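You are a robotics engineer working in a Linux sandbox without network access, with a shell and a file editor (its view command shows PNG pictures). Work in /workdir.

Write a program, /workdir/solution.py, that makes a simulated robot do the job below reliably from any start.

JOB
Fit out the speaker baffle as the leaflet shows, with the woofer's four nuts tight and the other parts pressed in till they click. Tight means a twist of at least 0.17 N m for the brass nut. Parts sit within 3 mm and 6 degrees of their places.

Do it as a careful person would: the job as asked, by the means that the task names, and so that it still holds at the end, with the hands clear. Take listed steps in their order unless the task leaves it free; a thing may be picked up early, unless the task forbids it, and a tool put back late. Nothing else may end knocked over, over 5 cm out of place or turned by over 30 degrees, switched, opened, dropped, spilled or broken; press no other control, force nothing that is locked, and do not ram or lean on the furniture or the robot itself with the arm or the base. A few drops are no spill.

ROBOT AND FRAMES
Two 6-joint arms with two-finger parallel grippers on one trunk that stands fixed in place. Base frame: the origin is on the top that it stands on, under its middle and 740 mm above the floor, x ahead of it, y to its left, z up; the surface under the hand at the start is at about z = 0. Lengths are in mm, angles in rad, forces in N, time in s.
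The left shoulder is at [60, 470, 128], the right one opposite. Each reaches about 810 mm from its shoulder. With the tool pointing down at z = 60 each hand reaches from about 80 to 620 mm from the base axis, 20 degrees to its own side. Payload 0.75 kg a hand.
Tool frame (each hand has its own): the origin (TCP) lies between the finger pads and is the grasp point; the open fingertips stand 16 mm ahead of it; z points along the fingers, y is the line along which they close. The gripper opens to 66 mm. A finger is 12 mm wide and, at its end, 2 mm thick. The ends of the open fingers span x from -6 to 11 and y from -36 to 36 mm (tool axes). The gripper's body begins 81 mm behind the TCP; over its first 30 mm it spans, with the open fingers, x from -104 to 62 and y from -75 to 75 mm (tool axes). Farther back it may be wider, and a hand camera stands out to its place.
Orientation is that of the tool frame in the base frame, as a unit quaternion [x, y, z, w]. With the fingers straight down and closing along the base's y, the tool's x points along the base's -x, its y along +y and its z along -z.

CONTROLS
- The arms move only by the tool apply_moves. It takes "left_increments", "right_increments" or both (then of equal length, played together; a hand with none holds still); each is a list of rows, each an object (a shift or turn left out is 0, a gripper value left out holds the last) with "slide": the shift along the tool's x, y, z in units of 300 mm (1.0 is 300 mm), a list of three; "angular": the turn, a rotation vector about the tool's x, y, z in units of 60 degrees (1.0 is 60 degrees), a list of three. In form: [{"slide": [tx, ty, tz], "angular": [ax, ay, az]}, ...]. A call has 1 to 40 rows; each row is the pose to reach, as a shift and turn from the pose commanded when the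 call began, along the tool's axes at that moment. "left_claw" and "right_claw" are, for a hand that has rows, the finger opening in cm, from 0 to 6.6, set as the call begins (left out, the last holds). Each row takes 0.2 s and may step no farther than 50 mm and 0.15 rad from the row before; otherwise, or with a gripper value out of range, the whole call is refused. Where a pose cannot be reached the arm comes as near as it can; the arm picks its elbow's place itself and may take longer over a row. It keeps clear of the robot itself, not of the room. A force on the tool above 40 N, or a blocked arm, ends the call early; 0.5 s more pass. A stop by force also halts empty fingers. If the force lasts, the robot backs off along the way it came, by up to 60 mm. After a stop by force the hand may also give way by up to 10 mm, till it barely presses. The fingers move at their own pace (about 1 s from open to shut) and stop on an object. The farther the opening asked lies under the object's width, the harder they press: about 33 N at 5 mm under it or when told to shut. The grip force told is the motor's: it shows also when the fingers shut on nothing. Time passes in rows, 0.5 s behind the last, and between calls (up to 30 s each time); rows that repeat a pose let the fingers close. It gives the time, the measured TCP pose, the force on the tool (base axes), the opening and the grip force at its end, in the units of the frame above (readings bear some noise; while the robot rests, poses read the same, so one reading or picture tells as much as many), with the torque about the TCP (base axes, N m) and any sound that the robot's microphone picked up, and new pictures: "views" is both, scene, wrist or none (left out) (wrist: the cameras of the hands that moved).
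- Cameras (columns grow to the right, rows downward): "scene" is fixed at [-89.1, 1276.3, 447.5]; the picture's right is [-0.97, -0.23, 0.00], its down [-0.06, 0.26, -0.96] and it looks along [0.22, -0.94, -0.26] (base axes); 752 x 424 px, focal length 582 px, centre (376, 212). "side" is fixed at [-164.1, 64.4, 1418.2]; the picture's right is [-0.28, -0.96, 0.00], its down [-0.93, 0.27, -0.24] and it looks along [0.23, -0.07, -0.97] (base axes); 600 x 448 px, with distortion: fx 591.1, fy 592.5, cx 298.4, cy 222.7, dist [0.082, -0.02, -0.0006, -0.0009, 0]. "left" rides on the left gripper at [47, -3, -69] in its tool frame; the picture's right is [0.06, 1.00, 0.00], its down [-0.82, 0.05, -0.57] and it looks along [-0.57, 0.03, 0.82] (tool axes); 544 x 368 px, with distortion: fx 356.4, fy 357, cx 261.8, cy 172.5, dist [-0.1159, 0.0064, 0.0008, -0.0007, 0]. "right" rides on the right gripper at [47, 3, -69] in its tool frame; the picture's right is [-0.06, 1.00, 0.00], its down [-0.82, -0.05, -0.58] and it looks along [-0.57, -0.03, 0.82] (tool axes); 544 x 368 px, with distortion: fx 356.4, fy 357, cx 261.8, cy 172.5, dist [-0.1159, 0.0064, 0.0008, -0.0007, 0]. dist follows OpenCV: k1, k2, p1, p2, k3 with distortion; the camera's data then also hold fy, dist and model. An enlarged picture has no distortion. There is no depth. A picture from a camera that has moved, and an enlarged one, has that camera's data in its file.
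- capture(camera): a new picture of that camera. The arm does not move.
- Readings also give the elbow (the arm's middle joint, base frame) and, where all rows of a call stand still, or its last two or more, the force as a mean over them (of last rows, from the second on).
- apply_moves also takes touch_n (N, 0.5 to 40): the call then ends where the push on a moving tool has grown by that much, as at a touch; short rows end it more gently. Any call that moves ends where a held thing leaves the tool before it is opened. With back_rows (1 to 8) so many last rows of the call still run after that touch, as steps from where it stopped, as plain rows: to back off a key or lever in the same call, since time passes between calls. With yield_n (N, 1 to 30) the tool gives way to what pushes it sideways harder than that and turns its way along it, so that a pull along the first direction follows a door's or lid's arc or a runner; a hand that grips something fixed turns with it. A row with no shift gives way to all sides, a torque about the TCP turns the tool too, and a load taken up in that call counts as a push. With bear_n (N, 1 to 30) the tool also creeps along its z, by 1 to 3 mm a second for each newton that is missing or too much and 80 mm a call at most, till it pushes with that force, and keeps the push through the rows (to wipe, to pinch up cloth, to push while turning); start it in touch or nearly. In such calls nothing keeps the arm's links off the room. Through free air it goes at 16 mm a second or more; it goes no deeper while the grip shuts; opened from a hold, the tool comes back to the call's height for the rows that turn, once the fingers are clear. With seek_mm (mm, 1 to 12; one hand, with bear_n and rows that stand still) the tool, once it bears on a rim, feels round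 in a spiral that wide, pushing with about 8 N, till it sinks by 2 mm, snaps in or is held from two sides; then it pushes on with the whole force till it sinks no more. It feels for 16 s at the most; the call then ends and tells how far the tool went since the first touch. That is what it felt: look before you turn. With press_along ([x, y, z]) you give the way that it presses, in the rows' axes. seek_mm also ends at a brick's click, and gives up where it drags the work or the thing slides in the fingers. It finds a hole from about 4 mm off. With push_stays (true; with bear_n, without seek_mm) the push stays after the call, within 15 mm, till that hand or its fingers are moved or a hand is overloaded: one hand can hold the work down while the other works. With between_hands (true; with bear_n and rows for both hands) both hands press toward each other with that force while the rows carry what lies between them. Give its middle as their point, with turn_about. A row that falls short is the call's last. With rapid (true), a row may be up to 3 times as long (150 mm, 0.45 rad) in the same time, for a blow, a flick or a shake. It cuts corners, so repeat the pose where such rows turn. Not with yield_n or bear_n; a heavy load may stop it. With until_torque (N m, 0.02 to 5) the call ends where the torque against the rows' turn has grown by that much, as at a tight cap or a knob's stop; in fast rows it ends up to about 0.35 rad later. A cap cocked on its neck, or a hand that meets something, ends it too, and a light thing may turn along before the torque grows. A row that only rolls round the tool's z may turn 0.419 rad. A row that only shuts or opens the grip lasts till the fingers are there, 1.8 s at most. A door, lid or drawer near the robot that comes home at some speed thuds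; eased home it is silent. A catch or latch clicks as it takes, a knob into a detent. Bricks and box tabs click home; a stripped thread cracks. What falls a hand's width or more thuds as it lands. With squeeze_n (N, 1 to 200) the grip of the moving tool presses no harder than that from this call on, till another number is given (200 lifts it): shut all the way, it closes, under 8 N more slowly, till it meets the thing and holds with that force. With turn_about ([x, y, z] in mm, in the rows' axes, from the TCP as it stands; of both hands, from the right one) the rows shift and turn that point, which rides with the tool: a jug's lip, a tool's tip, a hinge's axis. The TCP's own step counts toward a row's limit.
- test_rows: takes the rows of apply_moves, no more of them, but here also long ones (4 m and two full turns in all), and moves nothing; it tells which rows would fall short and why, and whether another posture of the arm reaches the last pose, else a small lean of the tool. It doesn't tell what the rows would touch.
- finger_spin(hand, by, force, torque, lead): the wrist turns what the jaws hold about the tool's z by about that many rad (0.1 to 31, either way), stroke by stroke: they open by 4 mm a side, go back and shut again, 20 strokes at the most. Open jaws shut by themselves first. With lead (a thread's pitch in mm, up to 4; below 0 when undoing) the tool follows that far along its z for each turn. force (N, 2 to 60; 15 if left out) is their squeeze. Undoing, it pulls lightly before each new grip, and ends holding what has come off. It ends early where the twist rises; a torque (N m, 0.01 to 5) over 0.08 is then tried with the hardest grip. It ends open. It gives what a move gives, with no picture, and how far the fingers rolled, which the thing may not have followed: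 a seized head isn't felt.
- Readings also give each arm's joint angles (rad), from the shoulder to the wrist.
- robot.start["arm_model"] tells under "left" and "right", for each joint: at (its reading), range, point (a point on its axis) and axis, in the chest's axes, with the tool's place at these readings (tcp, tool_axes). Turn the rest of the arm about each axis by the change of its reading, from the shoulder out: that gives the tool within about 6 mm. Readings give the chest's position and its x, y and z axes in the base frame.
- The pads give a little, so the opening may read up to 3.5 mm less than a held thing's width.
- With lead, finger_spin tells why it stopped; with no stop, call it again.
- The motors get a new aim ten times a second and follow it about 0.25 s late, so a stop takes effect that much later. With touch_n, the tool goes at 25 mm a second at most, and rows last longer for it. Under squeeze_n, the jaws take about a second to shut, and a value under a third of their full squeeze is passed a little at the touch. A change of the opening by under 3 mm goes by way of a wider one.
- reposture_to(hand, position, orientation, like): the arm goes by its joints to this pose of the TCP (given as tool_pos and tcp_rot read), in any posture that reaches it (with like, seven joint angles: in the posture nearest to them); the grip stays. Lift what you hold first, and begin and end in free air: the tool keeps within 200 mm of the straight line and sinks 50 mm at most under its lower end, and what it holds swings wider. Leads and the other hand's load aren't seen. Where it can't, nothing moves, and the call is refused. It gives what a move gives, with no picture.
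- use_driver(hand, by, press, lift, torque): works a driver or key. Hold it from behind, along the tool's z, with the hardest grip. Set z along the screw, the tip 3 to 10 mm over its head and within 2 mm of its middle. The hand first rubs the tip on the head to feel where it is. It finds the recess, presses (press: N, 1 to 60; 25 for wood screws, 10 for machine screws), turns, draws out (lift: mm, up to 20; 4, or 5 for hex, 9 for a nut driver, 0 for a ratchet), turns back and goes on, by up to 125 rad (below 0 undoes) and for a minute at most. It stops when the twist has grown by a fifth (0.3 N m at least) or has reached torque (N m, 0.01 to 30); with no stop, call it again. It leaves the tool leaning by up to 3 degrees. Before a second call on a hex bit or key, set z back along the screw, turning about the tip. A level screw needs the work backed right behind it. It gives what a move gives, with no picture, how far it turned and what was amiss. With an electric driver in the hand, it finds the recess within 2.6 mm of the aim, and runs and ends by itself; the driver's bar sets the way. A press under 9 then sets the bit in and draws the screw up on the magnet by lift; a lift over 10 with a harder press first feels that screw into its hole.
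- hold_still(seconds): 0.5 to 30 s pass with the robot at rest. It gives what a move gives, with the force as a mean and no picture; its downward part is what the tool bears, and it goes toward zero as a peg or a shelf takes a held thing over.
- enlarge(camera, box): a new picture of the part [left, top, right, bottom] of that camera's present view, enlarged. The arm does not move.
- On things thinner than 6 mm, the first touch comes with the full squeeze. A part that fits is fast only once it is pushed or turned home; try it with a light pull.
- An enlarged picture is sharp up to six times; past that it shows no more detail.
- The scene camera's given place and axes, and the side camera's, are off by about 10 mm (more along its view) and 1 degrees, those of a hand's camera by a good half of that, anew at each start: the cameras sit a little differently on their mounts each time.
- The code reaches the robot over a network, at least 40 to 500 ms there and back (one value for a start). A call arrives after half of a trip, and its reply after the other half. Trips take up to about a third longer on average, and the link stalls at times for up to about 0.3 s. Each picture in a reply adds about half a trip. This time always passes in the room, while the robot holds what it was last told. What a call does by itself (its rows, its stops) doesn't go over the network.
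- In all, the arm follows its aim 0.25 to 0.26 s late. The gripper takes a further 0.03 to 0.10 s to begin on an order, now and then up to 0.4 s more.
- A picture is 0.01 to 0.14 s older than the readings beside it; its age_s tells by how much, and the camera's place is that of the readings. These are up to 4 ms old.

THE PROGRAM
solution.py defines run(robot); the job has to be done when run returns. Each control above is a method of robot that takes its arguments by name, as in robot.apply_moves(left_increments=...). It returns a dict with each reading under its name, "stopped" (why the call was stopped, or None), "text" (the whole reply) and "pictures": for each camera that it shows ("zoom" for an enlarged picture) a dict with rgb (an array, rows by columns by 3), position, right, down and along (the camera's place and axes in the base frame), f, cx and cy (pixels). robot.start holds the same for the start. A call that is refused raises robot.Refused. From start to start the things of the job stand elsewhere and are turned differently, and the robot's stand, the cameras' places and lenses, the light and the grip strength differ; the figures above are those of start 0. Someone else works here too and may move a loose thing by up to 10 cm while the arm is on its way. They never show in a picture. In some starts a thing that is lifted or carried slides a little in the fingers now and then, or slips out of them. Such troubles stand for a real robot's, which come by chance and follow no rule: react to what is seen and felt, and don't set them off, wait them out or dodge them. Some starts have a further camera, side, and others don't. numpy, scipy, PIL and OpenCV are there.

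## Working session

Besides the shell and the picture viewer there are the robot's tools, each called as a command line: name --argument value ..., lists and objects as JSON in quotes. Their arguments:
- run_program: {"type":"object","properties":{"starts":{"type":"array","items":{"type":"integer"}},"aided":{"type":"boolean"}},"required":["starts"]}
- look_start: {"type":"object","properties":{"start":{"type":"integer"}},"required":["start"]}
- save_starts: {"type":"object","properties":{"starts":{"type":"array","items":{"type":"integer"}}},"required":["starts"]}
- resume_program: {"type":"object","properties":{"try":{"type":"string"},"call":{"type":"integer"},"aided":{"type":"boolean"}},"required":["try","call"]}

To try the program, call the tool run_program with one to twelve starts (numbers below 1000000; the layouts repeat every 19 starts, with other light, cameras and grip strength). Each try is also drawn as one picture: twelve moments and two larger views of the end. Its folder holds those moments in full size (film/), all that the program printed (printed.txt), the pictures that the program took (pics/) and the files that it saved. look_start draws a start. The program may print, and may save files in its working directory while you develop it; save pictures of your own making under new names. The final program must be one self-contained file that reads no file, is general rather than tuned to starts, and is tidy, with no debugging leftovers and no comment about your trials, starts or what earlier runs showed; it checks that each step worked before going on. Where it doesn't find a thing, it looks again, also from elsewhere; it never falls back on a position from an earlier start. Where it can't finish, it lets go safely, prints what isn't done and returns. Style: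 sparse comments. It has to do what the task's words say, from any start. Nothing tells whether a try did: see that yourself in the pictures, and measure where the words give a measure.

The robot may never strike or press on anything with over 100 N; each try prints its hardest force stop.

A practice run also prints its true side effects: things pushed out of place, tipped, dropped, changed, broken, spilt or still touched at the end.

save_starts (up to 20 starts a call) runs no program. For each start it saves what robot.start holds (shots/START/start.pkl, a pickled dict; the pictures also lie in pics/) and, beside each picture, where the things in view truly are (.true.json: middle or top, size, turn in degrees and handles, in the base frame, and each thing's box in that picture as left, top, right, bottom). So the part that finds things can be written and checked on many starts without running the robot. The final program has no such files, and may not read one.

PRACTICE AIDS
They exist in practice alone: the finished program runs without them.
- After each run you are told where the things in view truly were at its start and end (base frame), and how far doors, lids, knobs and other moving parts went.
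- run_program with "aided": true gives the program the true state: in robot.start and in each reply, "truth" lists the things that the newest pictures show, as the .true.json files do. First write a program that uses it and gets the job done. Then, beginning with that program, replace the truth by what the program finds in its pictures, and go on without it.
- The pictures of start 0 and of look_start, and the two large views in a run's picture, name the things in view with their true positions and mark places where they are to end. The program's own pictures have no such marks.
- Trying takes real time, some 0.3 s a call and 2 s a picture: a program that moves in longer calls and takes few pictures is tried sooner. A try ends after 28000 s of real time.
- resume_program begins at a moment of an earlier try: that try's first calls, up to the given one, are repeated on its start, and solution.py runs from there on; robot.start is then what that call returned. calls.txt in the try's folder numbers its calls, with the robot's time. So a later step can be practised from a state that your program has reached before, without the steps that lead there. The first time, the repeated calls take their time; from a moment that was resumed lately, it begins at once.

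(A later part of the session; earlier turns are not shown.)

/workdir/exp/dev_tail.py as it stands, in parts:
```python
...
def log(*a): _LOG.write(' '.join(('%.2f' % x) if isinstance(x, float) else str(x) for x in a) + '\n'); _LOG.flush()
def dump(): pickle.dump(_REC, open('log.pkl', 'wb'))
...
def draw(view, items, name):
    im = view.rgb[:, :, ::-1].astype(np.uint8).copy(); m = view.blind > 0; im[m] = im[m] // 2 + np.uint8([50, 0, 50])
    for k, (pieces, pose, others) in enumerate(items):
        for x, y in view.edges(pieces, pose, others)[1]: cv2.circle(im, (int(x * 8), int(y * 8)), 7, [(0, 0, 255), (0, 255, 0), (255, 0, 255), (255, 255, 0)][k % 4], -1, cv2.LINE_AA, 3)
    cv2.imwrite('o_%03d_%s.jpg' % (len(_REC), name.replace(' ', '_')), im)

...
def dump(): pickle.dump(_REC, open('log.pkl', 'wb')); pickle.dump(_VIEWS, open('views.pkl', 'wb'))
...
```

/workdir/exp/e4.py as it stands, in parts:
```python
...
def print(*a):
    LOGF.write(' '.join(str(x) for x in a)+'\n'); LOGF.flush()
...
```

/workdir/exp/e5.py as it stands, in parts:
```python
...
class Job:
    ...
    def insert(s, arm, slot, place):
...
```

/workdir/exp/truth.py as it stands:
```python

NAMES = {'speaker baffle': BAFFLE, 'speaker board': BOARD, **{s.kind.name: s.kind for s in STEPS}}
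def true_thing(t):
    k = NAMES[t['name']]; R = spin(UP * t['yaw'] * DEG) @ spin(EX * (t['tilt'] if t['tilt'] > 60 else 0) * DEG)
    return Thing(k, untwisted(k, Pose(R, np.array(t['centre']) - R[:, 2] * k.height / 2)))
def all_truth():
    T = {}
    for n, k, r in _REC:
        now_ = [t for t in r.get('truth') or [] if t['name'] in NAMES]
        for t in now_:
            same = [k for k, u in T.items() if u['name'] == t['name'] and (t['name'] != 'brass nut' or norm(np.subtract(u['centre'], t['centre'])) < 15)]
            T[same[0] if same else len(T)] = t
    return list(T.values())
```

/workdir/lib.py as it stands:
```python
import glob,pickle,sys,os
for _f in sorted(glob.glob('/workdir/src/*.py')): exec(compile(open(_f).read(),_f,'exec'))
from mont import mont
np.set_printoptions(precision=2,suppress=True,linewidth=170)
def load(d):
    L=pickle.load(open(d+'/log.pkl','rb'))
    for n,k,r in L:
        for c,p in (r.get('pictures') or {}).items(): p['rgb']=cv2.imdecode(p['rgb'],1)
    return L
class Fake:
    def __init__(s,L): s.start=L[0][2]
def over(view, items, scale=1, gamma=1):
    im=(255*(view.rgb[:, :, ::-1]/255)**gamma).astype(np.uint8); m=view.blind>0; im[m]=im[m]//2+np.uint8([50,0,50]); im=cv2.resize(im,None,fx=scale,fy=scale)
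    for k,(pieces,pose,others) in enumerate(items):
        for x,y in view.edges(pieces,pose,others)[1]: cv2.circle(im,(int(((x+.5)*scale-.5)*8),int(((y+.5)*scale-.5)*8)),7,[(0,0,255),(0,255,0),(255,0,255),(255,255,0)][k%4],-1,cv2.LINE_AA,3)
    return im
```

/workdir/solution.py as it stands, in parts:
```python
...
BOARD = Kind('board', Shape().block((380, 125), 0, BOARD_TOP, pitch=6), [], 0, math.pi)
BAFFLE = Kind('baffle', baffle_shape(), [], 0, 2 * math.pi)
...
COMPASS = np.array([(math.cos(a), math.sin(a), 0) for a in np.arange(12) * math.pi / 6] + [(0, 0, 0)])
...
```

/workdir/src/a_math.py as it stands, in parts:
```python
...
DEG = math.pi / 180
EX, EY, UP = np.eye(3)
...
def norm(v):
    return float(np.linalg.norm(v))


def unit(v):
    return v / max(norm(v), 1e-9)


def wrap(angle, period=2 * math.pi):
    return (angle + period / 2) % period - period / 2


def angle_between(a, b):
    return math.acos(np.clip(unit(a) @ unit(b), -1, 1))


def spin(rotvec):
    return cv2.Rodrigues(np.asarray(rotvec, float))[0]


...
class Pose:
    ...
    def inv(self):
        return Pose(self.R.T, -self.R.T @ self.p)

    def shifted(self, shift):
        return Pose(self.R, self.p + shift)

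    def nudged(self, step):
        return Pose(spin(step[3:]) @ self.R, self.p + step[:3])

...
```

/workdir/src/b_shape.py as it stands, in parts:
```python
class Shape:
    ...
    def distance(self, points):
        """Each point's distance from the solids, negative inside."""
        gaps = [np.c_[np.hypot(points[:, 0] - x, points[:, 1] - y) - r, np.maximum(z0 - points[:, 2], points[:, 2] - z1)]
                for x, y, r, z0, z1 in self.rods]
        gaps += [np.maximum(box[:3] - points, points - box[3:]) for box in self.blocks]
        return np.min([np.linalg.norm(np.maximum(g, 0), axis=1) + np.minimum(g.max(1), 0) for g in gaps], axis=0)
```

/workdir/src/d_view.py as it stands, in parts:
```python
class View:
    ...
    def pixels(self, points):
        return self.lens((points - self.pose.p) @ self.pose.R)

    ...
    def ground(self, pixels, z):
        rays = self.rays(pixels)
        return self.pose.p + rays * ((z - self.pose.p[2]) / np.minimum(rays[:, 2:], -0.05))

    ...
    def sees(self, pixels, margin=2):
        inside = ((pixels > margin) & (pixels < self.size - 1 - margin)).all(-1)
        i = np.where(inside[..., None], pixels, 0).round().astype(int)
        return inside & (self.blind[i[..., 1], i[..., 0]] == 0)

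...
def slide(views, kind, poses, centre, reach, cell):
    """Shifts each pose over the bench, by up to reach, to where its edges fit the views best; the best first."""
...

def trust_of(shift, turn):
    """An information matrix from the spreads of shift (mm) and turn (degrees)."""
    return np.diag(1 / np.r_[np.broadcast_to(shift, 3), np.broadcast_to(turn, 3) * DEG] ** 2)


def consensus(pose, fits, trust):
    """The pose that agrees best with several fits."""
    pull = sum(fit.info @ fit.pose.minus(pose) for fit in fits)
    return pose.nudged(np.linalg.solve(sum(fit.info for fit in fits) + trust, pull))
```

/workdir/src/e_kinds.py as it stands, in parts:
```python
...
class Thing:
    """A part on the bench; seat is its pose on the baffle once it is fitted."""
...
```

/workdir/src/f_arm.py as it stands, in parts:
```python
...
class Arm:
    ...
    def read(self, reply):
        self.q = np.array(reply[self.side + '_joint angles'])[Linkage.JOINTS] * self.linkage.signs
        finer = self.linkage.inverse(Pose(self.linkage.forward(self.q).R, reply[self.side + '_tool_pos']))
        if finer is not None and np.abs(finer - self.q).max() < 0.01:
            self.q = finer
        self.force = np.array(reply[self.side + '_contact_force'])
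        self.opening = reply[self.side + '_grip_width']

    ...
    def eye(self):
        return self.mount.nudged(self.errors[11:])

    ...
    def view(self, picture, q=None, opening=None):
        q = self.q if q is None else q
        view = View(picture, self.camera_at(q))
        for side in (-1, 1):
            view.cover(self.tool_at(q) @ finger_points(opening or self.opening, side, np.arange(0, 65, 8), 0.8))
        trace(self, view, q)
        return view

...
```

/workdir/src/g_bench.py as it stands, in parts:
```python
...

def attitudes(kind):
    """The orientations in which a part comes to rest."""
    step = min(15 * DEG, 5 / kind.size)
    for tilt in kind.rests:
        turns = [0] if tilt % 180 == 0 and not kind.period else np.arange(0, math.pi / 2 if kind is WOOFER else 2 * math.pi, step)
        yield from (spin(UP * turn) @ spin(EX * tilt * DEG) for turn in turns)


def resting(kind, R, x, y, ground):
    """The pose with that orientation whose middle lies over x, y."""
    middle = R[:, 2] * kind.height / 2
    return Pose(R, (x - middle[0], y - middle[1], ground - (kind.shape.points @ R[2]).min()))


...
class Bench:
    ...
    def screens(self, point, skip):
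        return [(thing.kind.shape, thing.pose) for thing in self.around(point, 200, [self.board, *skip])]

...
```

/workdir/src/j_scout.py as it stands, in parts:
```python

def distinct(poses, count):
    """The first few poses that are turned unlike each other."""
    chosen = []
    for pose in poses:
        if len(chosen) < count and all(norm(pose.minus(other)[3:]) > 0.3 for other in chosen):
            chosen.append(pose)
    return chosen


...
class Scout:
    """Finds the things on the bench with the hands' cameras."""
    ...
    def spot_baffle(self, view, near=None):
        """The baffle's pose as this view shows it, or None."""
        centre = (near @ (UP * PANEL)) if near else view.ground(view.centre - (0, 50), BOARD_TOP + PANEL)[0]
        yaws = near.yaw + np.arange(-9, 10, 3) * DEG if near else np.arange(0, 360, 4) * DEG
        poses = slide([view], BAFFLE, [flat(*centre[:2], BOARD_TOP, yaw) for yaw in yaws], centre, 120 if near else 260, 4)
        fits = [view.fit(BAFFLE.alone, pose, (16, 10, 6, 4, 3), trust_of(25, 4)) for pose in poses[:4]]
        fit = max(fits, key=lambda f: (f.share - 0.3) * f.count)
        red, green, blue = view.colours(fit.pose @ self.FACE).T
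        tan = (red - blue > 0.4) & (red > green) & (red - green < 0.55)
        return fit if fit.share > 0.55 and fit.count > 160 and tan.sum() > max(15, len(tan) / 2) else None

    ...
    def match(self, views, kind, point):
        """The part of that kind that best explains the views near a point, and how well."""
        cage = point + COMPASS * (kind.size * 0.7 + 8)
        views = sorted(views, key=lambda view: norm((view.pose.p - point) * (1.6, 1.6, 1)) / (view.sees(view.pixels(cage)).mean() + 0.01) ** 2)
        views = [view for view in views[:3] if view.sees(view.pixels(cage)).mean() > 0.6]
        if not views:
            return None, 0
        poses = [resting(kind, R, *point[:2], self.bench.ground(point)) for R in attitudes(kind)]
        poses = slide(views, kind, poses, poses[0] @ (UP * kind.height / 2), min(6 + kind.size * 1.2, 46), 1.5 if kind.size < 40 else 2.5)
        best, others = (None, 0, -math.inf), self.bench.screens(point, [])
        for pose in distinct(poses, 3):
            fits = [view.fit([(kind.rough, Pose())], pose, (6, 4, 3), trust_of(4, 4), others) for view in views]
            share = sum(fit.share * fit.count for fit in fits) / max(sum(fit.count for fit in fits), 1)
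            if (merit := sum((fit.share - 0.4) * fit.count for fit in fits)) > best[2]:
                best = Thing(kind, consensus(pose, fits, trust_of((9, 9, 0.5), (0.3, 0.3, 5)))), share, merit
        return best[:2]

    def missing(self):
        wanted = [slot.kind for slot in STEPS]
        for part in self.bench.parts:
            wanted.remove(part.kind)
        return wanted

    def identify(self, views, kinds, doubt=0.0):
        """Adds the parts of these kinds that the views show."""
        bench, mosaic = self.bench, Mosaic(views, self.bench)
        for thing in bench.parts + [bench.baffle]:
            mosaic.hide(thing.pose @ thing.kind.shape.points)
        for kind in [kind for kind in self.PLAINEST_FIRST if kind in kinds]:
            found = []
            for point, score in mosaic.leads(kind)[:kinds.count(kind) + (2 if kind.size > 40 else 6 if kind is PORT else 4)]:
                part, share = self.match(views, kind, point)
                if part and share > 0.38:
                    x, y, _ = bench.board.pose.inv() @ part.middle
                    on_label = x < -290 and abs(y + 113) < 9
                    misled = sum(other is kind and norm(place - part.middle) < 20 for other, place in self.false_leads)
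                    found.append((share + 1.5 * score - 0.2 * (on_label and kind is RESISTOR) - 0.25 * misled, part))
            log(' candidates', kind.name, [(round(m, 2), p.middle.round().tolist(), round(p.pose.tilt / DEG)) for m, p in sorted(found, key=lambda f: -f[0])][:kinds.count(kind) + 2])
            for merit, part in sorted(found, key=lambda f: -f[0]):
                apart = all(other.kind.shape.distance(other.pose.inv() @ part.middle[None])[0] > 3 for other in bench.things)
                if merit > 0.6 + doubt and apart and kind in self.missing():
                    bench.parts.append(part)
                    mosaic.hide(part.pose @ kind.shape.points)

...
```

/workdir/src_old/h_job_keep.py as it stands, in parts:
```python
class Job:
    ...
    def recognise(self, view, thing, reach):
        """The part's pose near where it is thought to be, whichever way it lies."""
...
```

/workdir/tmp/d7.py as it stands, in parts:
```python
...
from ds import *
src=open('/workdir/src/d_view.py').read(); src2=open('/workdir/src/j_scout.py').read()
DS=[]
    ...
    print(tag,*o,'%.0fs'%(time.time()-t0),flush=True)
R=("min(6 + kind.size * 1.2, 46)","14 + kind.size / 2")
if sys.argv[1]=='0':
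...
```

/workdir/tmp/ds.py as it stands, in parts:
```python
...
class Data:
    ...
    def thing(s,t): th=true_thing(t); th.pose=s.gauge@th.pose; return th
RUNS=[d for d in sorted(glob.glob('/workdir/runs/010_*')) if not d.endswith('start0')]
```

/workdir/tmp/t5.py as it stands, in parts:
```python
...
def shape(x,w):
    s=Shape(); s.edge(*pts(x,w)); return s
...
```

```bash
cd /workdir && python3 - <<'E'
s=open('src/j_scout.py').read()
s=s.replace("min(6 + kind.size * 1.2, 46)","14 + kind.size / 2").replace("distinct(poses, 3)","distinct(poses, 7)")
s=s.replace("""    def missing(self):""",'''    def recognise(self, view, part, reach):
        """The fit of a part near where it is thought to be, whichever way it lies."""
        kind, middle = part.kind, part.middle
        others, grounds = self.bench.screens(middle, [part]), self.bench.grounds(middle, kind.size + 3)
        turns = attitudes(kind) if kind.size < 40 else [spin(UP * (part.pose.yaw + turn * DEG)) for turn in range(-6, 7, 3)]
        poses = [resting(kind, R, *middle[:2], ground) for R in turns for ground in grounds]
        poses = slide([view], kind, poses, middle, reach, max(0.8, kind.size / 40))
        fits = [view.fit(kind.alone, pose, (12, 8, 5, 4), trust_of((6, 6, 0.7), (0.4, 0.4, 8)), others) for pose in distinct(poses, 10)]
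        fit = max(fits, key=merit)
        if len(grounds) > 1 or fit.share < 0.5:
            leaning = [view.fit(kind.alone, pose.nudged(np.r_[0, 0, 2, lean * 0.25]), (14, 9, 6, 4), trust_of((6, 6, 2), 9), others)
                       for pose in distinct([f.pose for f in sorted(fits, key=merit)[::-1]], 2) for lean in COMPASS[::3]]
            best = max(leaning, key=merit)
            if best.share > fit.share + 0.05:
                fit = best
        log(' recognise', kind.name, 'moved', Thing(kind, fit.pose).middle - middle, 'foot', fit.pose.p, 'tilt', fit.pose.tilt / DEG, fit.share, fit.count)
        draw(view, [(kind.alone, fit.pose, others)], 'see' + kind.name)
        return fit

    def missing(self):''')
s=s.replace("key=lambda f: (f.share - 0.3) * f.count)","key=merit)")
s=s.replace("""            if (merit := sum((fit.share - 0.4) * fit.count for fit in fits)) > best[2]:
                best = Thing(kind, consensus(pose, fits, trust_of((9, 9, 0.5), (0.3, 0.3, 5)))), share, merit""","""            if (total := sum(merit(fit) for fit in fits)) > best[2]:
                best = Thing(kind, consensus(pose, fits, trust_of((9, 9, 0.5), (0.3, 0.3, 5)))), share, total""")
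s=s.replace("for merit, part in sorted(found","for rating, part in sorted(found").replace("if merit > 0.6","if rating > 0.6")
open('src/j_scout.py','w').write(s)
s=open('src/d_view.py').read()
s=s.replace("def trust_of(","def merit(fit):\n    return (fit.share - 0.33) * fit.count\n\n\ndef trust_of(")
open('src/d_view.py','w').write(s)
E
cat > tmp/c1.py <<'E'
import sys; sys.path.insert(0,'/workdir/tmp')
from ds import *
rng=np.random.default_rng(0); out=[]; only=sys.argv[2:] 
for d in RUNS[int(sys.argv[1])::2]:
    D=Data(d); D.bench.parts=[D.thing(t) for t in D.T if NAMES[t['name']] not in (BAFFLE,BOARD)]
    for v,t in D.close:
        th=D.thing(t); k=th.kind
        if only and k.name.split()[-1] not in only: continue
        part=min([p for p in D.bench.parts if p.kind is k],key=lambda p:norm(p.middle-th.middle)); part.pose=th.pose.shifted(np.r_[rng.uniform(-4,4,2),0]); t0=time.time()
        f=D.scout.recognise(v,part,20); part.pose=th.pose; e=Thing(k,f.pose).middle-th.middle
        out.append(dict(d=d.split('start')[1],k=k.name,e=e,tilt=f.pose.tilt/DEG,tt=t['tilt'],share=f.share,n=f.count,dt=time.time()-t0,dyaw=wrap(math.atan2(f.pose.R[1,0],f.pose.R[0,0])-t['yaw']*DEG,k.period or 2*math.pi)/DEG,ax=angle_between(f.pose.axis,th.pose.axis)/DEG,im=over(v,[(k.alone,f.pose,())])))
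pickle.dump(out,open('/tmp/c%s.pkl'%sys.argv[1],'wb'))
E
cat > tmp/c2.py <<'E'
import pickle,numpy as np,cv2
O=sum([pickle.load(open('/tmp/c%d.pkl'%i,'rb')) for i in(0,1)],[]); bad=[]
np.set_printoptions(precision=1,suppress=True)
for k in sorted({o['k'] for o in O}):
    A=[o for o in O if o['k']==k]; print(k.ljust(16),len(A),'share',np.percentile([o['share'] for o in A],[0,20,50]).round(2).tolist(),'dt %.1f'%np.mean([o['dt'] for o in A]),'exy',np.percentile([np.hypot(*o['e'][:2]) for o in A],[50,100]))
    for o in A:
        if abs(o['tilt']-o['tt'])>4 or np.hypot(*o['e'][:2])>4.5 or o['share']<.5 or abs(o['e'][2])>3.5:
            print('    ',len(bad),o['d'],o['e'],'tilt %.0f/%d ax %.0f share %.2f'%(o['tilt'],o['tt'],o['ax'],o['share'])); bad.append(cv2.putText(cv2.resize(o['im'],(408,276),interpolation=cv2.INTER_AREA),str(len(bad)),(5,25),0,.8,(0,255,255),2))
bad=bad[:20]; bad+=[bad[0]*0]*(-len(bad)%4)
cv2.imwrite('/workdir/tmp/m.png',np.vstack([np.hstack(bad[i:i+4]) for i in range(0,len(bad),4)]))
E
(python3 tmp/c1.py 0 & python3 tmp/c1.py 1; wait); python3 tmp/c2.py
```

```text
brass nut        53 share [0.56, 0.69, 0.74] dt 0.5 exy [1.2 3. ]
crossover board  22 share [0.75, 0.81, 0.83] dt 0.3 exy [0.5 1.9]
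large capacitor  13 share [0.52, 0.63, 0.74] dt 0.4 exy [0.8 2.2]
large coil       12 share [0.49, 0.75, 0.79] dt 0.6 exy [0.6 1.7]
     0 2 [ 0.3 -1.4  2.6] tilt 8/16 ax 8 share 0.49
port tube        22 share [0.47, 0.58, 0.66] dt 1.1 exy [0.6 2.6]
     1 9 [ 0.7 -1.4  0.6] tilt 0/0 ax 0 share 0.49
     2 10 [ 0.  -0.5 -0.4] tilt 0/0 ax 0 share 0.47
resistor         22 share [0.64, 0.7, 0.76] dt 0.9 exy [0.8 6.1]
     3 1 [ 0.   6.1 -3.4] tilt 101/90 ax 11 share 0.82
     4 14 [-2.9 -1.3  8.9] tilt 89/30 ax 89 share 0.70
     5 14 [-0.1 -0.1  1.2] tilt 121/30 ax 121 share 0.80
     6 2 [-0.2 -0.8  1.1] tilt 102/90 ax 12 share 0.78
small capacitor  12 share [0.59, 0.75, 0.77] dt 0.4 exy [1.3 2.9]
small coil       13 share [0.61, 0.72, 0.8] dt 0.5 exy [0.6 5.3]
     7 7 [ 0.8 -3.2  3.1] tilt 13/20 ax 13 share 0.68
     8 7 [ 2.9 -4.5  1.2] tilt 14/20 ax 14 share 0.61
tweeter          13 share [0.51, 0.58, 0.66] dt 0.2 exy [0.8 5.3]
     9 15 [ 5.   1.8 -0. ] tilt 7/27 ax 7 share 0.51
     10 15 [-0.   0.5  0.4] tilt 23/27 ax 23 share 0.56
     11 16 [-3.1 -0.7 -6.2] tilt 165/25 ax 165 share 0.54
woofer           22 share [0.65, 0.73, 0.75] dt 0.3 exy [0.9 1.8]
```

View /workdir/tmp/m.png

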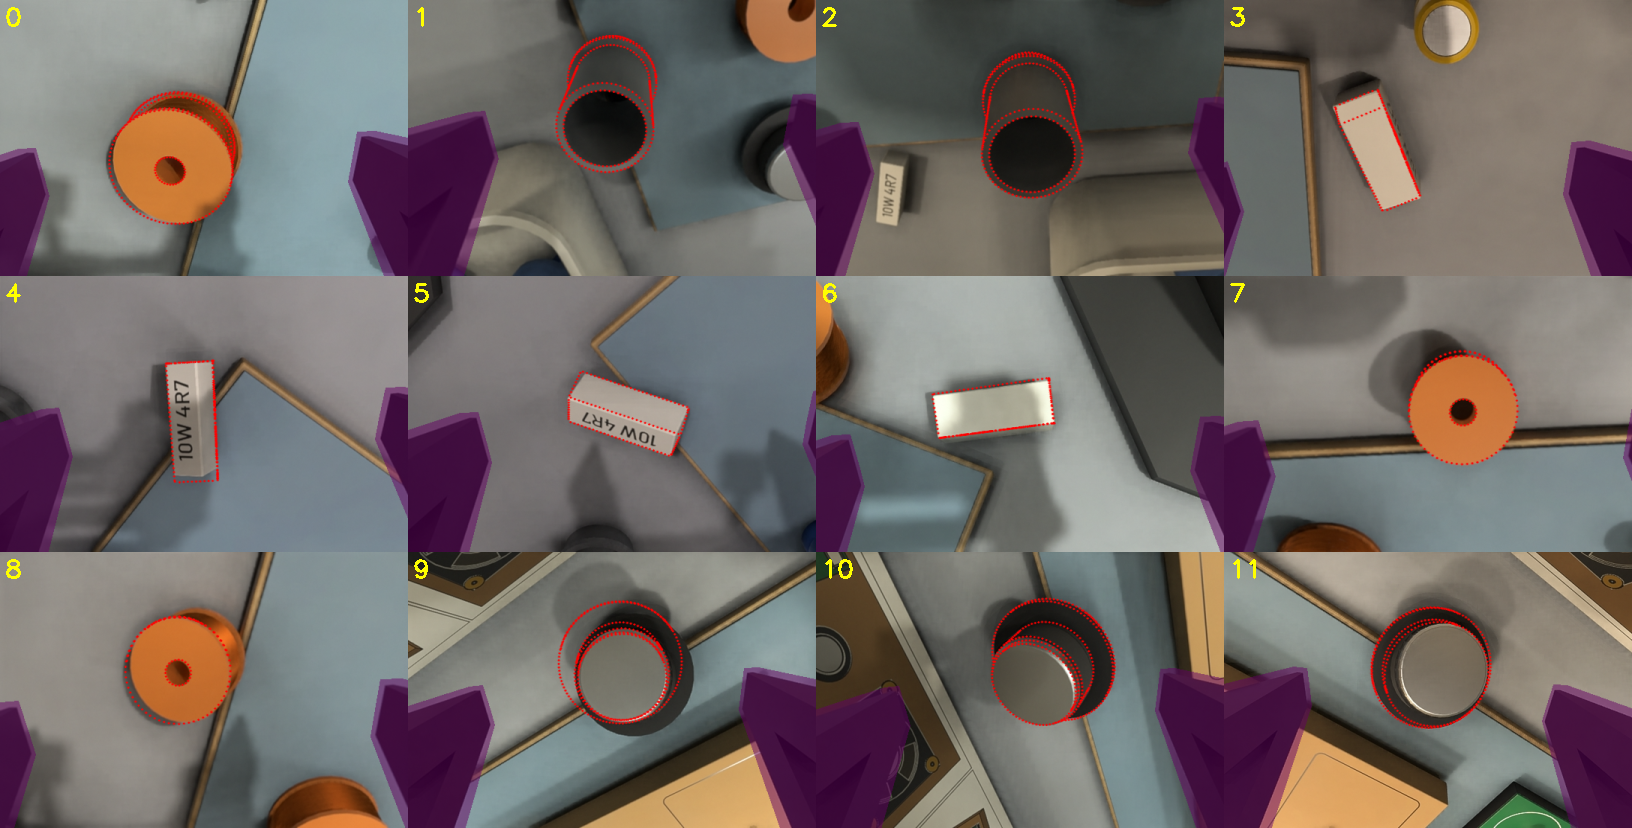

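```bash
cd /workdir && python3 - <<'E'
s=open('src/j_scout.py').read()
a=s.index("        others, grounds = self.bench.screens(middle, [part])"); b=s.index("        log(' recognise'")
s=s[:a]+'''        heights = np.array([self.bench.ground(middle + step * kind.size) for step in COMPASS])
        turns = list(attitudes(kind)) if kind.size < 40 else [spin(UP * (part.pose.yaw + turn * DEG)) for turn in range(-6, 7, 3)]
        families = [([resting(kind, R, *middle[:2], ground) for R in turns for ground in set(heights)], 0.4, 1.0)]
        if np.ptp(heights) and kind.size < 40:
            ledge = unit(np.cross(heights @ COMPASS, UP))
            families.append(([resting(kind, spin(ledge * lean * DEG) @ R, *middle[:2], heights.min())
                              for R in turns if R[2, 2] > 0.9 for lean in range(12, 37, 6)], 3, 0.9))
        others, rated = self.bench.screens(middle, [part]), []
        for poses, play, odds in families:
            for pose in distinct(slide([view], kind, poses, middle, reach, max(0.8, kind.size / 40)), 10, 0.3 if odds == 1 else 0.08):
                fit = view.fit(kind.alone, pose, (12, 8, 5, 4), trust_of((6, 6, 0.7), (play, play, 8)), others)
                rated.append((merit(fit) * odds * (1 if pose.tilt < 1 else 0.85), fit))
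        fit = max(rated, key=lambda r: r[0])[1]
'''+s[b:]
s=s.replace("def distinct(poses, count):","def distinct(poses, count, angle=0.3):").replace("[3:]) > 0.3 for other in chosen","[3:]) > angle for other in chosen")
open('src/j_scout.py','w').write(s)
E
(python3 tmp/c1.py 0 & python3 tmp/c1.py 1; wait); python3 tmp/c2.py
```

```text
brass nut        53 share [0.55, 0.68, 0.74] dt 0.4 exy [1.2 5.6]
     0 1 [ 0.6 -0.6 -0.2] tilt 0/9 ax 0 share 0.55
     1 11 [ 4.9 -2.6 -6.3] tilt 8/0 ax 8 share 0.62
     2 10 [ 3.9 -0.9 -6.4] tilt 10/0 ax 10 share 0.57
crossover board  22 share [0.75, 0.81, 0.83] dt 0.1 exy [0.5 1.9]
large capacitor  13 share [0.52, 0.63, 0.74] dt 0.4 exy [0.8 2.2]
large coil       12 share [0.71, 0.77, 0.81] dt 0.5 exy [0.5 1.7]
port tube        22 share [0.47, 0.58, 0.66] dt 1.0 exy [0.6 2.6]
     3 9 [ 0.7 -1.4  0.6] tilt 0/0 ax 0 share 0.49
     4 10 [ 0.  -0.5 -0.4] tilt 0/0 ax 0 share 0.47
resistor         22 share [0.39, 0.65, 0.73] dt 0.9 exy [ 0.8 14.6]
     5 11 [  6.7 -13.   -0.4] tilt 0/0 ax 0 share 0.39
     6 15 [ 0.4  0.1 -0.6] tilt 0/0 ax 0 share 0.41
small capacitor  12 share [0.59, 0.75, 0.77] dt 0.4 exy [1.3 2.9]
small coil       13 share [0.3, 0.78, 0.81] dt 0.4 exy [0.6 4.7]
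     7 7 [ 2.  -4.2 -4. ] tilt 0/20 ax 0 share 0.30
tweeter          13 share [0.6, 0.64, 0.69] dt 0.1 exy [0.6 1.9]
woofer           22 share [0.65, 0.73, 0.75] dt 0.1 exy [0.9 1.8]
```

View /workdir/tmp/m.png

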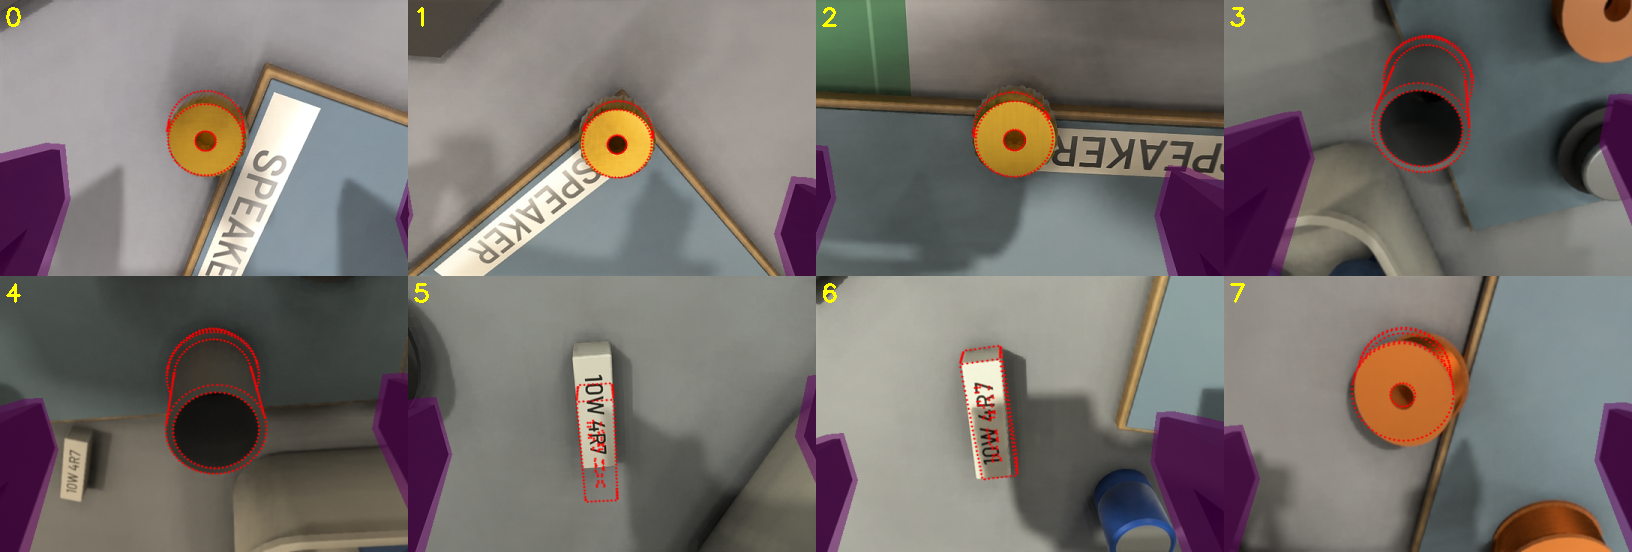

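```bash
cd /workdir && python3 - <<'E'
s=open('src/j_scout.py').read()
s=s.replace("middle + step * kind.size) for step in COMPASS])","middle + step * (kind.size + 6)) for step in COMPASS])")
s=s.replace("turns = list(attitudes(kind)) if","turns = list(attitudes(kind, 2.5)) if")
s=s.replace("""                rated.append((merit(fit) * odds * (1 if pose.tilt < 1 else 0.85), fit))""","""                sunk = -BOARD.shape.distance(self.bench.board.pose.inv() @ fit.pose @ kind.shape.points).min()
                rated.append((merit(fit) * odds * (1 if pose.tilt < 1 else 0.85) * (1 if sunk < 3 else 0.5), fit))""")
open('src/j_scout.py','w').write(s)
s=open('src/g_bench.py').read()
s=s.replace("def attitudes(kind):","def attitudes(kind, fineness=5):").replace("5 / kind.size)","fineness / kind.size)")
open('src/g_bench.py','w').write(s)
E
(python3 tmp/c1.py 0 & python3 tmp/c1.py 1; wait); python3 tmp/c2.py
```

```text
brass nut        53 share [0.45, 0.69, 0.74] dt 0.5 exy [1.3 4.6]
     0 11 [ 4.  -2.4 -7.2] tilt 0/0 ax 0 share 0.45
     1 10 [ 3.9 -0.9 -6.4] tilt 10/0 ax 10 share 0.57
crossover board  22 share [0.75, 0.81, 0.83] dt 0.1 exy [0.5 1.9]
large capacitor  13 share [0.52, 0.63, 0.74] dt 0.7 exy [0.8 2.2]
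large coil       12 share [0.71, 0.77, 0.81] dt 0.7 exy [0.5 1.7]
port tube        22 share [0.47, 0.58, 0.66] dt 1.7 exy [0.6 2.6]
     2 9 [ 0.7 -1.4  0.6] tilt 0/0 ax 0 share 0.49
     3 10 [ 0.  -0.5 -0.4] tilt 0/0 ax 0 share 0.47
resistor         22 share [0.58, 0.66, 0.74] dt 2.2 exy [0.7 2.1]
small capacitor  12 share [0.59, 0.75, 0.77] dt 0.5 exy [1.3 2.9]
small coil       13 share [0.66, 0.78, 0.81] dt 0.6 exy [0.6 2.5]
tweeter          13 share [0.6, 0.64, 0.69] dt 0.2 exy [0.6 1.9]
woofer           22 share [0.65, 0.73, 0.75] dt 0.1 exy [0.9 1.8]
```

View /workdir/tmp/m.png

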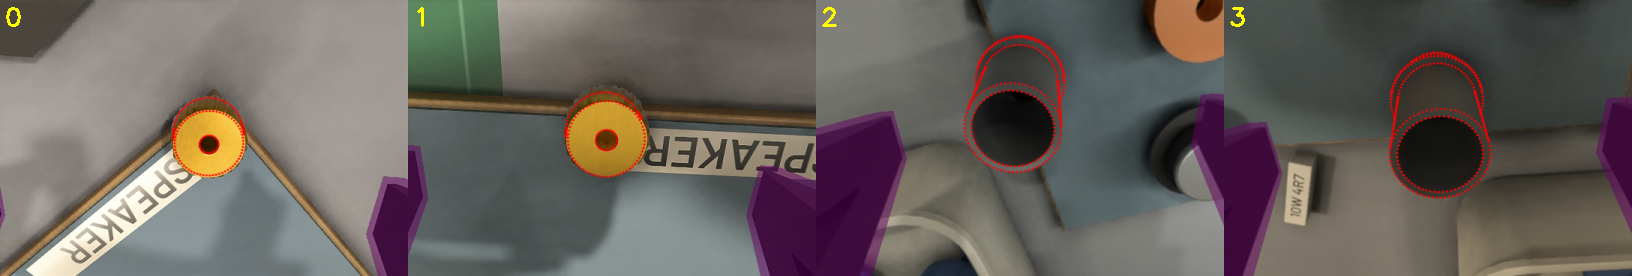

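```bash
cd /workdir && python3 - <<'E'
s=open('src/j_scout.py').read()
s=s.replace("families = [([resting(kind, R, *middle[:2], ground) for R in turns for ground in set(heights)], 0.4, 1.0)]","families = [([resting(kind, R, *middle[:2], ground) for R in turns], 0.4, 1.0) for ground in set(heights)]")
open('src/j_scout.py','w').write(s)
E
(python3 tmp/c1.py 0 & python3 tmp/c1.py 1; wait); python3 tmp/c2.py; ls runs/009*/ | head -60; tail -n 70 runs/009_start14/out.txt 2>/dev/null | cut -c1-220
```

```text
brass nut        53 share [0.56, 0.69, 0.74] dt 0.7 exy [1.2 2.7]
crossover board  22 share [0.75, 0.81, 0.83] dt 0.2 exy [0.5 1.9]
large capacitor  13 share [0.52, 0.63, 0.74] dt 1.0 exy [0.8 2.2]
large coil       12 share [0.71, 0.77, 0.81] dt 0.9 exy [0.5 1.7]
port tube        22 share [0.47, 0.58, 0.66] dt 2.2 exy [0.6 2.6]
     0 9 [ 0.7 -1.4  0.6] tilt 0/0 ax 0 share 0.49
     1 10 [ 0.  -0.5 -0.4] tilt 0/0 ax 0 share 0.47
resistor         22 share [0.64, 0.66, 0.74] dt 2.6 exy [0.7 2.3]
small capacitor  12 share [0.59, 0.75, 0.77] dt 0.7 exy [1.3 2.9]
small coil       13 share [0.66, 0.78, 0.81] dt 0.9 exy [0.6 2.5]
tweeter          13 share [0.6, 0.64, 0.69] dt 0.2 exy [0.6 1.9]
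woofer           22 share [0.65, 0.73, 0.75] dt 0.2 exy [0.9 1.8]
runs/009_start0/:
calls.txt
film
film.png
log.pkl
out.txt
pics
printed.txt
solution.py
views.pkl

runs/009_start1/:
calls.txt
film
film.png
log.pkl
out.txt
pics
printed.txt
solution.py
views.pkl

runs/009_start10/:
calls.txt
film
film.png
log.pkl
o_053_seeport_tube.jpg
o_057_seetweeter.jpg
o_059_pretweeter.jpg
o_067_hovertweeter.jpg
o_069_hovertweeter.jpg
o_084_hovertweeter.jpg
o_086_seecrossover_board.jpg
o_088_precrossover_board.jpg
o_094_hovercrossover_board.jpg
o_096_hovercrossover_board.jpg
o_109_hovercrossover_board.jpg
o_111_seelarge_coil.jpg
o_113_prelarge_coil.jpg
o_118_hoverlarge_coil.jpg
o_120_hoverlarge_coil.jpg
o_132_hoverlarge_coil.jpg
o_134_seesmall_coil.jpg
o_136_presmall_coil.jpg
o_150_seeresistor.jpg
o_152_preresistor.jpg
o_158_hoverresistor.jpg
o_160_hoverresistor.jpg
o_172_hoverresistor.jpg
o_174_seesmall_capacitor.jpg
o_176_presmall_capacitor.jpg
o_182_hoversmall_capacitor.jpg
o_184_hoversmall_capacitor.jpg
o_199_hoversmall_capacitor.jpg
o_201_seelarge_capacitor.jpg
o_203_prelarge_capacitor.jpg
o_209_hoverlarge_capacitor.jpg
o_211_hoverlarge_capacitor.jpg
o_223_hoverlarge_capacitor.jpg
```

```bash
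cd /workdir && cat > tmp/c3.py <<'E'
import sys; sys.path.insert(0,'/workdir/tmp')
from ds import *
rng=np.random.default_rng(0); R={}
for d in RUNS[int(sys.argv[1])::4]:
    D=Data(d); D.bench.parts=[]
    for v,t in D.close:
        th=D.thing(t)
        if th.kind.size>40: continue
        for k in rng.choice(Scout.PLAINEST_FIRST[2:],2,replace=False):
            for tag,off in(('other',0),('empty',1)):
                if k is th.kind and not off: continue
                p=th.middle+off*(v.pose.R[:,1]*(1,1,0))*-(th.kind.size+k.size+10)
                if not v.sees(v.pixels(p),30): continue
                f=D.scout.recognise(v,Thing(k,resting(k,np.eye(3),p[0],p[1],D.bench.ground(p))),20)
                R.setdefault((k.name,tag),[]).append((round(f.share,2),f.count,th.kind.name[:1]+th.kind.name.split()[-1][:3]))
for k in sorted(R): print(k,len(R[k]),[(float(a),b,c) for a,b,c in sorted(R[k])[::-1][:4]])
E
(python3 tmp/c3.py 0 >tmp/o0 & python3 tmp/c3.py 1 > tmp/o1; wait); cat tmp/o0 tmp/o1; sed -n 1,200p runs/009_start10/out.txt | cut -c1-190 | tail -n 75
```

```text
('brass nut', 'empty') 7 [(0.37, 210, 'scoi'), (0.34, 150, 'rres'), (0.19, 32, 'bnut'), (0.16, 217, 'bnut')]
('brass nut', 'other') 5 [(0.37, 230, 'ptub'), (0.33, 242, 'ttwe'), (0.29, 243, 'ptub'), (0.25, 143, 'scoi')]
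('large capacitor', 'empty') 4 [(0.25, 34, 'bnut'), (0.21, 159, 'bnut'), (0.08, 62, 'bnut'), (0.0, 0, 'ptub')]
('large capacitor', 'other') 8 [(0.37, 190, 'bnut'), (0.35, 183, 'rres'), (0.33, 199, 'ptub'), (0.32, 115, 'ttwe')]
('large coil', 'empty') 1 [(0.61, 192, 'scap')]
('large coil', 'other') 7 [(0.23, 218, 'bnut'), (0.22, 267, 'bnut'), (0.21, 104, 'bnut'), (0.18, 311, 'bnut')]
('port tube', 'other') 18 [(0.31, 381, 'scap'), (0.28, 221, 'rres'), (0.27, 340, 'ttwe'), (0.26, 245, 'bnut')]
('resistor', 'empty') 3 [(0.52, 193, 'scoi'), (0.09, 66, 'rres'), (0.0, 0, 'lcap')]
('resistor', 'other') 9 [(0.49, 193, 'scoi'), (0.49, 177, 'ptub'), (0.48, 194, 'ptub'), (0.47, 166, 'bnut')]
('small capacitor', 'empty') 8 [(0.49, 120, 'scap'), (0.33, 145, 'bnut'), (0.3, 117, 'bnut'), (0.22, 145, 'lcoi')]
('small capacitor', 'other') 8 [(0.45, 83, 'bnut'), (0.39, 145, 'bnut'), (0.38, 133, 'rres'), (0.32, 148, 'bnut')]
('small coil', 'empty') 3 [(0.43, 187, 'bnut'), (0.11, 72, 'rres'), (0.07, 71, 'scoi')]
('small coil', 'other') 7 [(0.51, 280, 'bnut'), (0.36, 231, 'bnut'), (0.3, 208, 'ttwe'), (0.29, 224, 'bnut')]
('tweeter', 'empty') 1 [(0.01, 20, 'scap')]
('tweeter', 'other') 13 [(0.28, 267, 'lcoi'), (0.26, 363, 'ptub'), (0.18, 250, 'lcap'), (0.13, 358, 'bnut')]
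('brass nut', 'empty') 2 [(0.72, 142, 'bnut'), (0.31, 224, 'ttwe')]
('brass nut', 'other') 6 [(0.43, 206, 'ttwe'), (0.35, 230, 'ptub'), (0.35, 225, 'ttwe'), (0.27, 230, 'ptub')]
('large capacitor', 'empty') 5 [(0.54, 84, 'bnut'), (0.27, 55, 'lcoi'), (0.24, 66, 'rres'), (0.21, 156, 'bnut')]
('large capacitor', 'other') 7 [(0.37, 159, 'bnut'), (0.33, 156, 'bnut'), (0.29, 162, 'rres'), (0.26, 154, 'bnut')]
('large coil', 'empty') 1 [(0.12, 99, 'bnut')]
('large coil', 'other') 8 [(0.24, 174, 'scap'), (0.24, 166, 'bnut'), (0.23, 176, 'scoi'), (0.21, 279, 'scoi')]
('port tube', 'other') 16 [(0.4, 295, 'ttwe'), (0.32, 294, 'rres'), (0.31, 365, 'ttwe'), (0.31, 318, 'rres')]
('resistor', 'empty') 1 [(0.29, 56, 'bnut')]
('resistor', 'other') 10 [(0.46, 181, 'bnut'), (0.43, 133, 'ptub'), (0.38, 107, 'ptub'), (0.36, 192, 'scoi')]
('small capacitor', 'empty') 6 [(0.56, 74, 'bnut'), (0.32, 117, 'bnut'), (0.26, 120, 'bnut'), (0.26, 94, 'ttwe')]
('small capacitor', 'other') 9 [(0.43, 135, 'rres'), (0.4, 127, 'bnut'), (0.38, 126, 'rres'), (0.38, 120, 'bnut')]
('small coil', 'empty') 2 [(0.48, 44, 'ttwe'), (0.2, 278, 'bnut')]
('small coil', 'other') 9 [(0.43, 175, 'lcap'), (0.38, 226, 'lcap'), (0.34, 135, 'bnut'), (0.33, 228, 'rres')]
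('tweeter', 'other') 13 [(0.32, 367, 'ptub'), (0.25, 269, 'lcoi'), (0.21, 267, 'lcoi'), (0.16, 269, 'lcap')]
 before grasp [ 0.1 -0.1  0.1 -0.1  0.1 -0. ] 0.73 244
 gripped 41.40 of 42 [ 0.  -0.8 -0. ]
 in hand [-0.4 -0.   0.6  0.2  0.1  0. ] [ 0.9 -0.  20.4] 0.69 215
 carrier [0.6 1.  0.3] 0.61 628 0.62 191
 in hand [ 0.1  0.   0.  -0.1  0.1  0. ] [ 0.9 -0.  20.4] 0.67 215
 carrier [ 0.4  0.2 -0.6] 0.60 575 0.62 202
 hover [-0.8  0.3 18.4] [ 3.2  1.8 -1.1]
 lowered [ 0.3 -0.4  8.5] [0.3 1.1 0.4]
   pushed [ 0.7 -0.2  0.5] [-0.3 -0.6 15.5]
   press 6 t 238.90 [ 0.4 -0.4  0.6] F [ 1.9  1.3 -1. ] Mz -0.03 w 41.40 23.80 q5 -2.23 
   press 12 t 241.90 [ 1.2 -0.3 -1.3] F [-1.1 -0.3 13.4] Mz 0.02 w 41.40 23.30 q5 -2.23 
   press 20 t 245.00 [ 1.8 -0.5 -3.3] F [-6.4 -2.3 25.7] Mz 0.05 w 41.40 23.70 q5 -2.23 
   press 30 t 248.10 [ 2.  -0.4 -3.4] F [-5.5 -1.7 30.9] Mz -0.02 w 41.40 24.00 q5 -2.23 heard: snap
 carrier [ 0.  -0.  -0.6] 0.66 1445 0.70 498
 verify [0.9 0.6 1.7] 0.28 0.57 truth ([380.0, -339.0, 56.0], 0, 116.0) ([316.0, -220.0, 29.0], -90.0)
 truth ([93.0, -579.0, 9.0], 0, -117.0)
 recognise small coil moved [ 0.8 -2.3  1.1] foot [  94.  -582.4    1.1] tilt 6.80 0.80 135
small coil right final 3.26 lean 24.00 to [ 0.  17.9 11. ] tilt 0.00 t 262.50
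 before grasp [-0.3  0.1 -0.   0.   0.   0. ] 0.81 132
 gripped 0.10 of 30 [ -1.6 -15.7 -85.8]
FAILED small coil Setback('the fingers missed the small coil')
 truth ([288.0, -626.0, 8.0], 0, 71.0)
 recognise resistor moved [ 3.9  7.3 -1.6] foot [ 291.7 -619.9   -1. ] tilt 9.41 0.62 133
resistor right final 2.61 lean 0.00 to [  0.  -75.1  11. ] tilt 0.00 t 281.00
 before grasp [ 1.  -0.6  0.4 -1.  -1.2 -0.1] 0.52 103
 gripped 11.10 of 12 [-1.5 -1.3  0.1]
 in hand [-0.2 -0.5 -1.4  3.6 -0.6 -0.4] [ 3.4 -0.5 21.5] 0.36 68
 carrier [0.2 1.1 1.2] 0.72 300 0.68 202
 in hand [-0.6  0.1 -2.6  0.9 -1.5 -0.1] [ 2.9 -0.4 18.8] 0.38 81
 carrier [0.1 0.2 0.8] 0.64 173 0.58 138
 hover [ 0.3 -0.1  9.2] [-2.3 -4.8  8. ]
 lowered [0.6 3.3 2.7] [-2.4  0.7 34. ]
   pushed [0.8 3.4 2.7] [-6.  -2.9 39.5]
   press 6 t 310.10 [0.1 1.1 3.2] F [-0.4 -0.2 10. ] Mz 0.04 w 11.10 23.90 q5 -0.98 
   press 12 t 313.10 [0.2 1.2 3.1] F [-1.4 -1.  13.8] Mz 0.01 w 11.10 24.60 q5 -0.98 
   press 20 t 316.30 [0.3 1.2 3. ] F [-1.9 -1.4 18.5] Mz -0.01 w 11.00 24.40 q5 -0.98 
   press 30 t 317.70 [0.3 1.3 3.1] F [ 0.2 -0.3  7.6] Mz 0.05 w 11.10 24.10 q5 -0.98 stopped in row 4 (right hand): the force on the tool passed its limit at 43 N (the readings are from afte
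 carrier [-0.2 -0.6 -0.6] 0.65 1054 0.72 314
 verify [-6.7 -0.1  3.9] 3.36 0.66 truth ([241.0, -346.0, 55.0], 9, 90.0) ([316.0, -219.0, 29.0], -90.0)
 truth ([218.0, -647.0, 13.0], 0, -109.0)
 recognise small capacitor moved [ 2.5 -0.8  0.3] foot [ 220.6 -647.9    0.7] tilt 0.56 0.70 145
small capacitor right final 1.64 lean 0.00 to [  0. -48.  11.] tilt 0.00 t 329.80
 before grasp [-0.2  0.   0.6 -0.4  0.2 -0. ] 0.68 142
 gripped 14.70 of 16 [-0.5  1.3  0.3]
 in hand [-1.3 -0.   0.5 -0.  -0.2  0. ] [ 2.1 -0.  25.9] 0.64 71
 carrier [-0.2 -0.2  0.8] 0.70 224 0.74 112
 in hand [-0.1  0.   0.3 -0.1  0.2 -0. ] [ 2.   0.  26.2] 0.67 72
 carrier [ 0.3  0.3 -0. ] 0.69 242 0.72 112
 hover [ 0.6 -1.4 10.7] [-4.2 -2.3 -0.9]
 lowered [0.3 0.5 2.6] [-1.4 -2.8  9.4]
   pushed [ 0.6  0.4 -1. ] [-2.7 -3.1  8.4]
   press 6 t 357.80 [ 0.6  0.4 -1.3] F [-0.6 -2.4  6.4] Mz -0.01 w 14.70 23.60 q5 0.02 
   press 12 t 360.90 [ 1.   0.9 -1.7] F [-3.5 -3.7 13.6] Mz -0.02 w 14.70 24.10 q5 0.02 
   press 20 t 364.00 [ 1.6  1.2 -3.1] F [-4.2 -3.5 18.9] Mz 0.03 w 14.70 24.50 q5 0.02 
   press 30 t 365.40 [ 1.6  1.2 -3. ] F [-1.3  0.2  7.9] Mz 0.01 w 14.70 24.20 q5 0.02 stopped in row 4 (right hand): the force on the tool passed its limit at 47 N (the readings are from af
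 carrier [ 0.1  0.2 -0.8] 0.60 1433 0.70 335
 verify [4.7 0.9 4.9] 6.12 0.64 truth ([268.0, -338.0, 58.0], 1, -24.0) ([316.0, -219.0, 29.0], -90.0)
 truth ([242.0, -581.0, 26.0], 0, -70.0)
 recognise large capacitor moved [ 2.6  0.4 -0.3] foot [ 243.7 -580.7    9.1] tilt 0.39 0.62 196
large capacitor right final 1.39 lean 0.00 to [  0. -19.  11.] tilt 0.00 t 375.90
 before grasp [-0.1 -0.2  0.6  0.  -0.1  0. ] 0.56 190
 gripped 20.50 of 22 [ 1.2 -0.2  0. ]
 in hand [-0.6 -0.   2.4 -0.1  0.1 -0. ] [ 0.3 -0.  29.1] 0.64 107
 carrier [ 0.1 -0.2  0.4] 0.70 268 0.75 101
 in hand [ 0.1  0.  -0.2 -0.1 -0.   0. ] [ 0.4  0.  28.9] 0.65 106
 carrier [-0.1  0.1  0.1] 0.63 270 0.73 100
 hover [-0.1  0.7 10.9] [-5.3 -2.8  0.3]
 lowered [0.3 0.2 3.3] [-0.5 -0.1  8.4]
   pushed [0.6 0.4 0.2] [-0.8 -0.4  8.1]
   press 6 t 401.10 [ 0.7  0.4 -0.2] F [ 0.  -1.8  7.9] Mz 0.01 w 20.40 24.20 q5 -0.03 
   press 12 t 404.20 [ 1.  -0.1 -0.8] F [ 0.2  0.  11.7] Mz 0.00 w 20.40 24.40 q5 -0.03 
   press 20 t 407.20 [ 2.2  1.  -2.9] F [-5.9 -1.6 22.9] Mz 0.03 w 20.80 24.00 q5 -0.03 
   press 30 t 408.70 [ 3.1  1.3 -5.4] F [-0.7 -0.7  4.6] Mz 0.00 w 20.80 24.30 q5 -0.03 stopped in row 4 (right hand): the force on the tool passed its limit at 44 N (the readings are from a
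 carrier [ 0.1 -0.2 -0.6] 0.62 1199 0.73 219
 verify [2.8 2.6 3.6] 4.39 0.63 truth ([298.0, -338.0, 62.0], 0, -4.0) ([316.0, -219.0, 29.0], -90.0)
```

```bash
cd /workdir && python3 - <<'E'
import glob,pickle,numpy as np
np.set_printoptions(precision=1,suppress=True)
for d in sorted(glob.glob('runs/009_*')):
    L=pickle.load(open(d+'/log.pkl','rb')); V=pickle.load(open(d+'/views.pkl','rb')); V=[v for v in V if 'i' in v]
    for i,(n,k,r) in enumerate(L):
        if r.get('heard'):
            s='left' if 'left_increments' in k else 'right'; load=[v['load'] for v in V if v['i']<i][-1]
            prev=[x for x in L[:i] if s+'_tool_pos' in x[2]][-1][2]
            print(d[9:],i,load,r['heard'],'bear',k.get('bear_n'),'claw',k.get(s+'_claw'),'rows',len(k[s+'_increments']),'dz %.1f'%(r[s+'_tool_pos'][2]-prev[s+'_tool_pos'][2]),'F',prev[s+'_contact_force'][2],'->',r[s+'_contact_force'][2],(r['stopped'] or '')[:30])
E
grep -h -A12 "^resistor\|^woofer\|^port\|^crossover" runs/009_start{0,1,4}/out.txt 2>/dev/null | cut -c1-150 | grep -v "truth\|carrier\|before" | head -70; ls runs | tail -25
```

```text
start10 75 tweeter snap bear None claw None rows 4 dz -4.5 F 0.4 -> 12.6 
start10 100 crossover board snap bear None claw None rows 3 dz -2.8 F 2.4 -> 14.4 
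start10 123 large coil snap, pop bear None claw None rows 5 dz -8.0 F 0.4 -> 15.5 
start10 127 large coil snap bear 30 claw None rows 12 dz -0.1 F 25.7 -> 30.9 
start10 190 small capacitor snap bear None claw None rows 3 dz -3.6 F 9.4 -> 8.4 
start10 214 large capacitor snap bear None claw None rows 4 dz -3.1 F 8.4 -> 8.1 
start15 65 port tube snap bear None claw None rows 5 dz -7.3 F 2.4 -> 13.7 
start15 91 tweeter snap bear 6 claw None rows 12 dz -1.1 F 4.9 -> 5.8 
start15 117 crossover board snap bear None claw None rows 4 dz -2.1 F -2.8 -> 20.7 
start15 142 large coil snap bear None claw None rows 7 dz -11.9 F 11.0 -> 8.8 
start15 144 large coil pop bear 12 claw None rows 12 dz -0.2 F 8.3 -> 13.8 
start15 146 large coil snap, pop bear 30 claw None rows 12 dz -0.1 F 20.2 -> 4.7 stopped in row 4 (right hand):
start15 167 small coil snap bear None claw None rows 4 dz -5.7 F 3.0 -> 14.8 
start15 168 small coil pop bear 6 claw None rows 12 dz 0.1 F 14.8 -> -3.6 
start15 169 small coil snap bear 12 claw None rows 12 dz -1.8 F -3.6 -> 20.8 
start15 171 small coil pop bear 30 claw None rows 12 dz 0.1 F 23.1 -> 9.6 stopped in row 4 (right hand):
start15 203 large capacitor snap bear None claw None rows 4 dz -3.7 F 8.7 -> 12.9 
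008_start6
009_start0
009_start1
009_start10
009_start11
009_start12
009_start15
009_start16
009_start18
009_start2
009_start3
009_start5
009_start7
010_start0
010_start1
010_start10
010_start11
010_start14
010_start15
010_start16
010_start18
010_start2
010_start5
010_start7
010_start9
```

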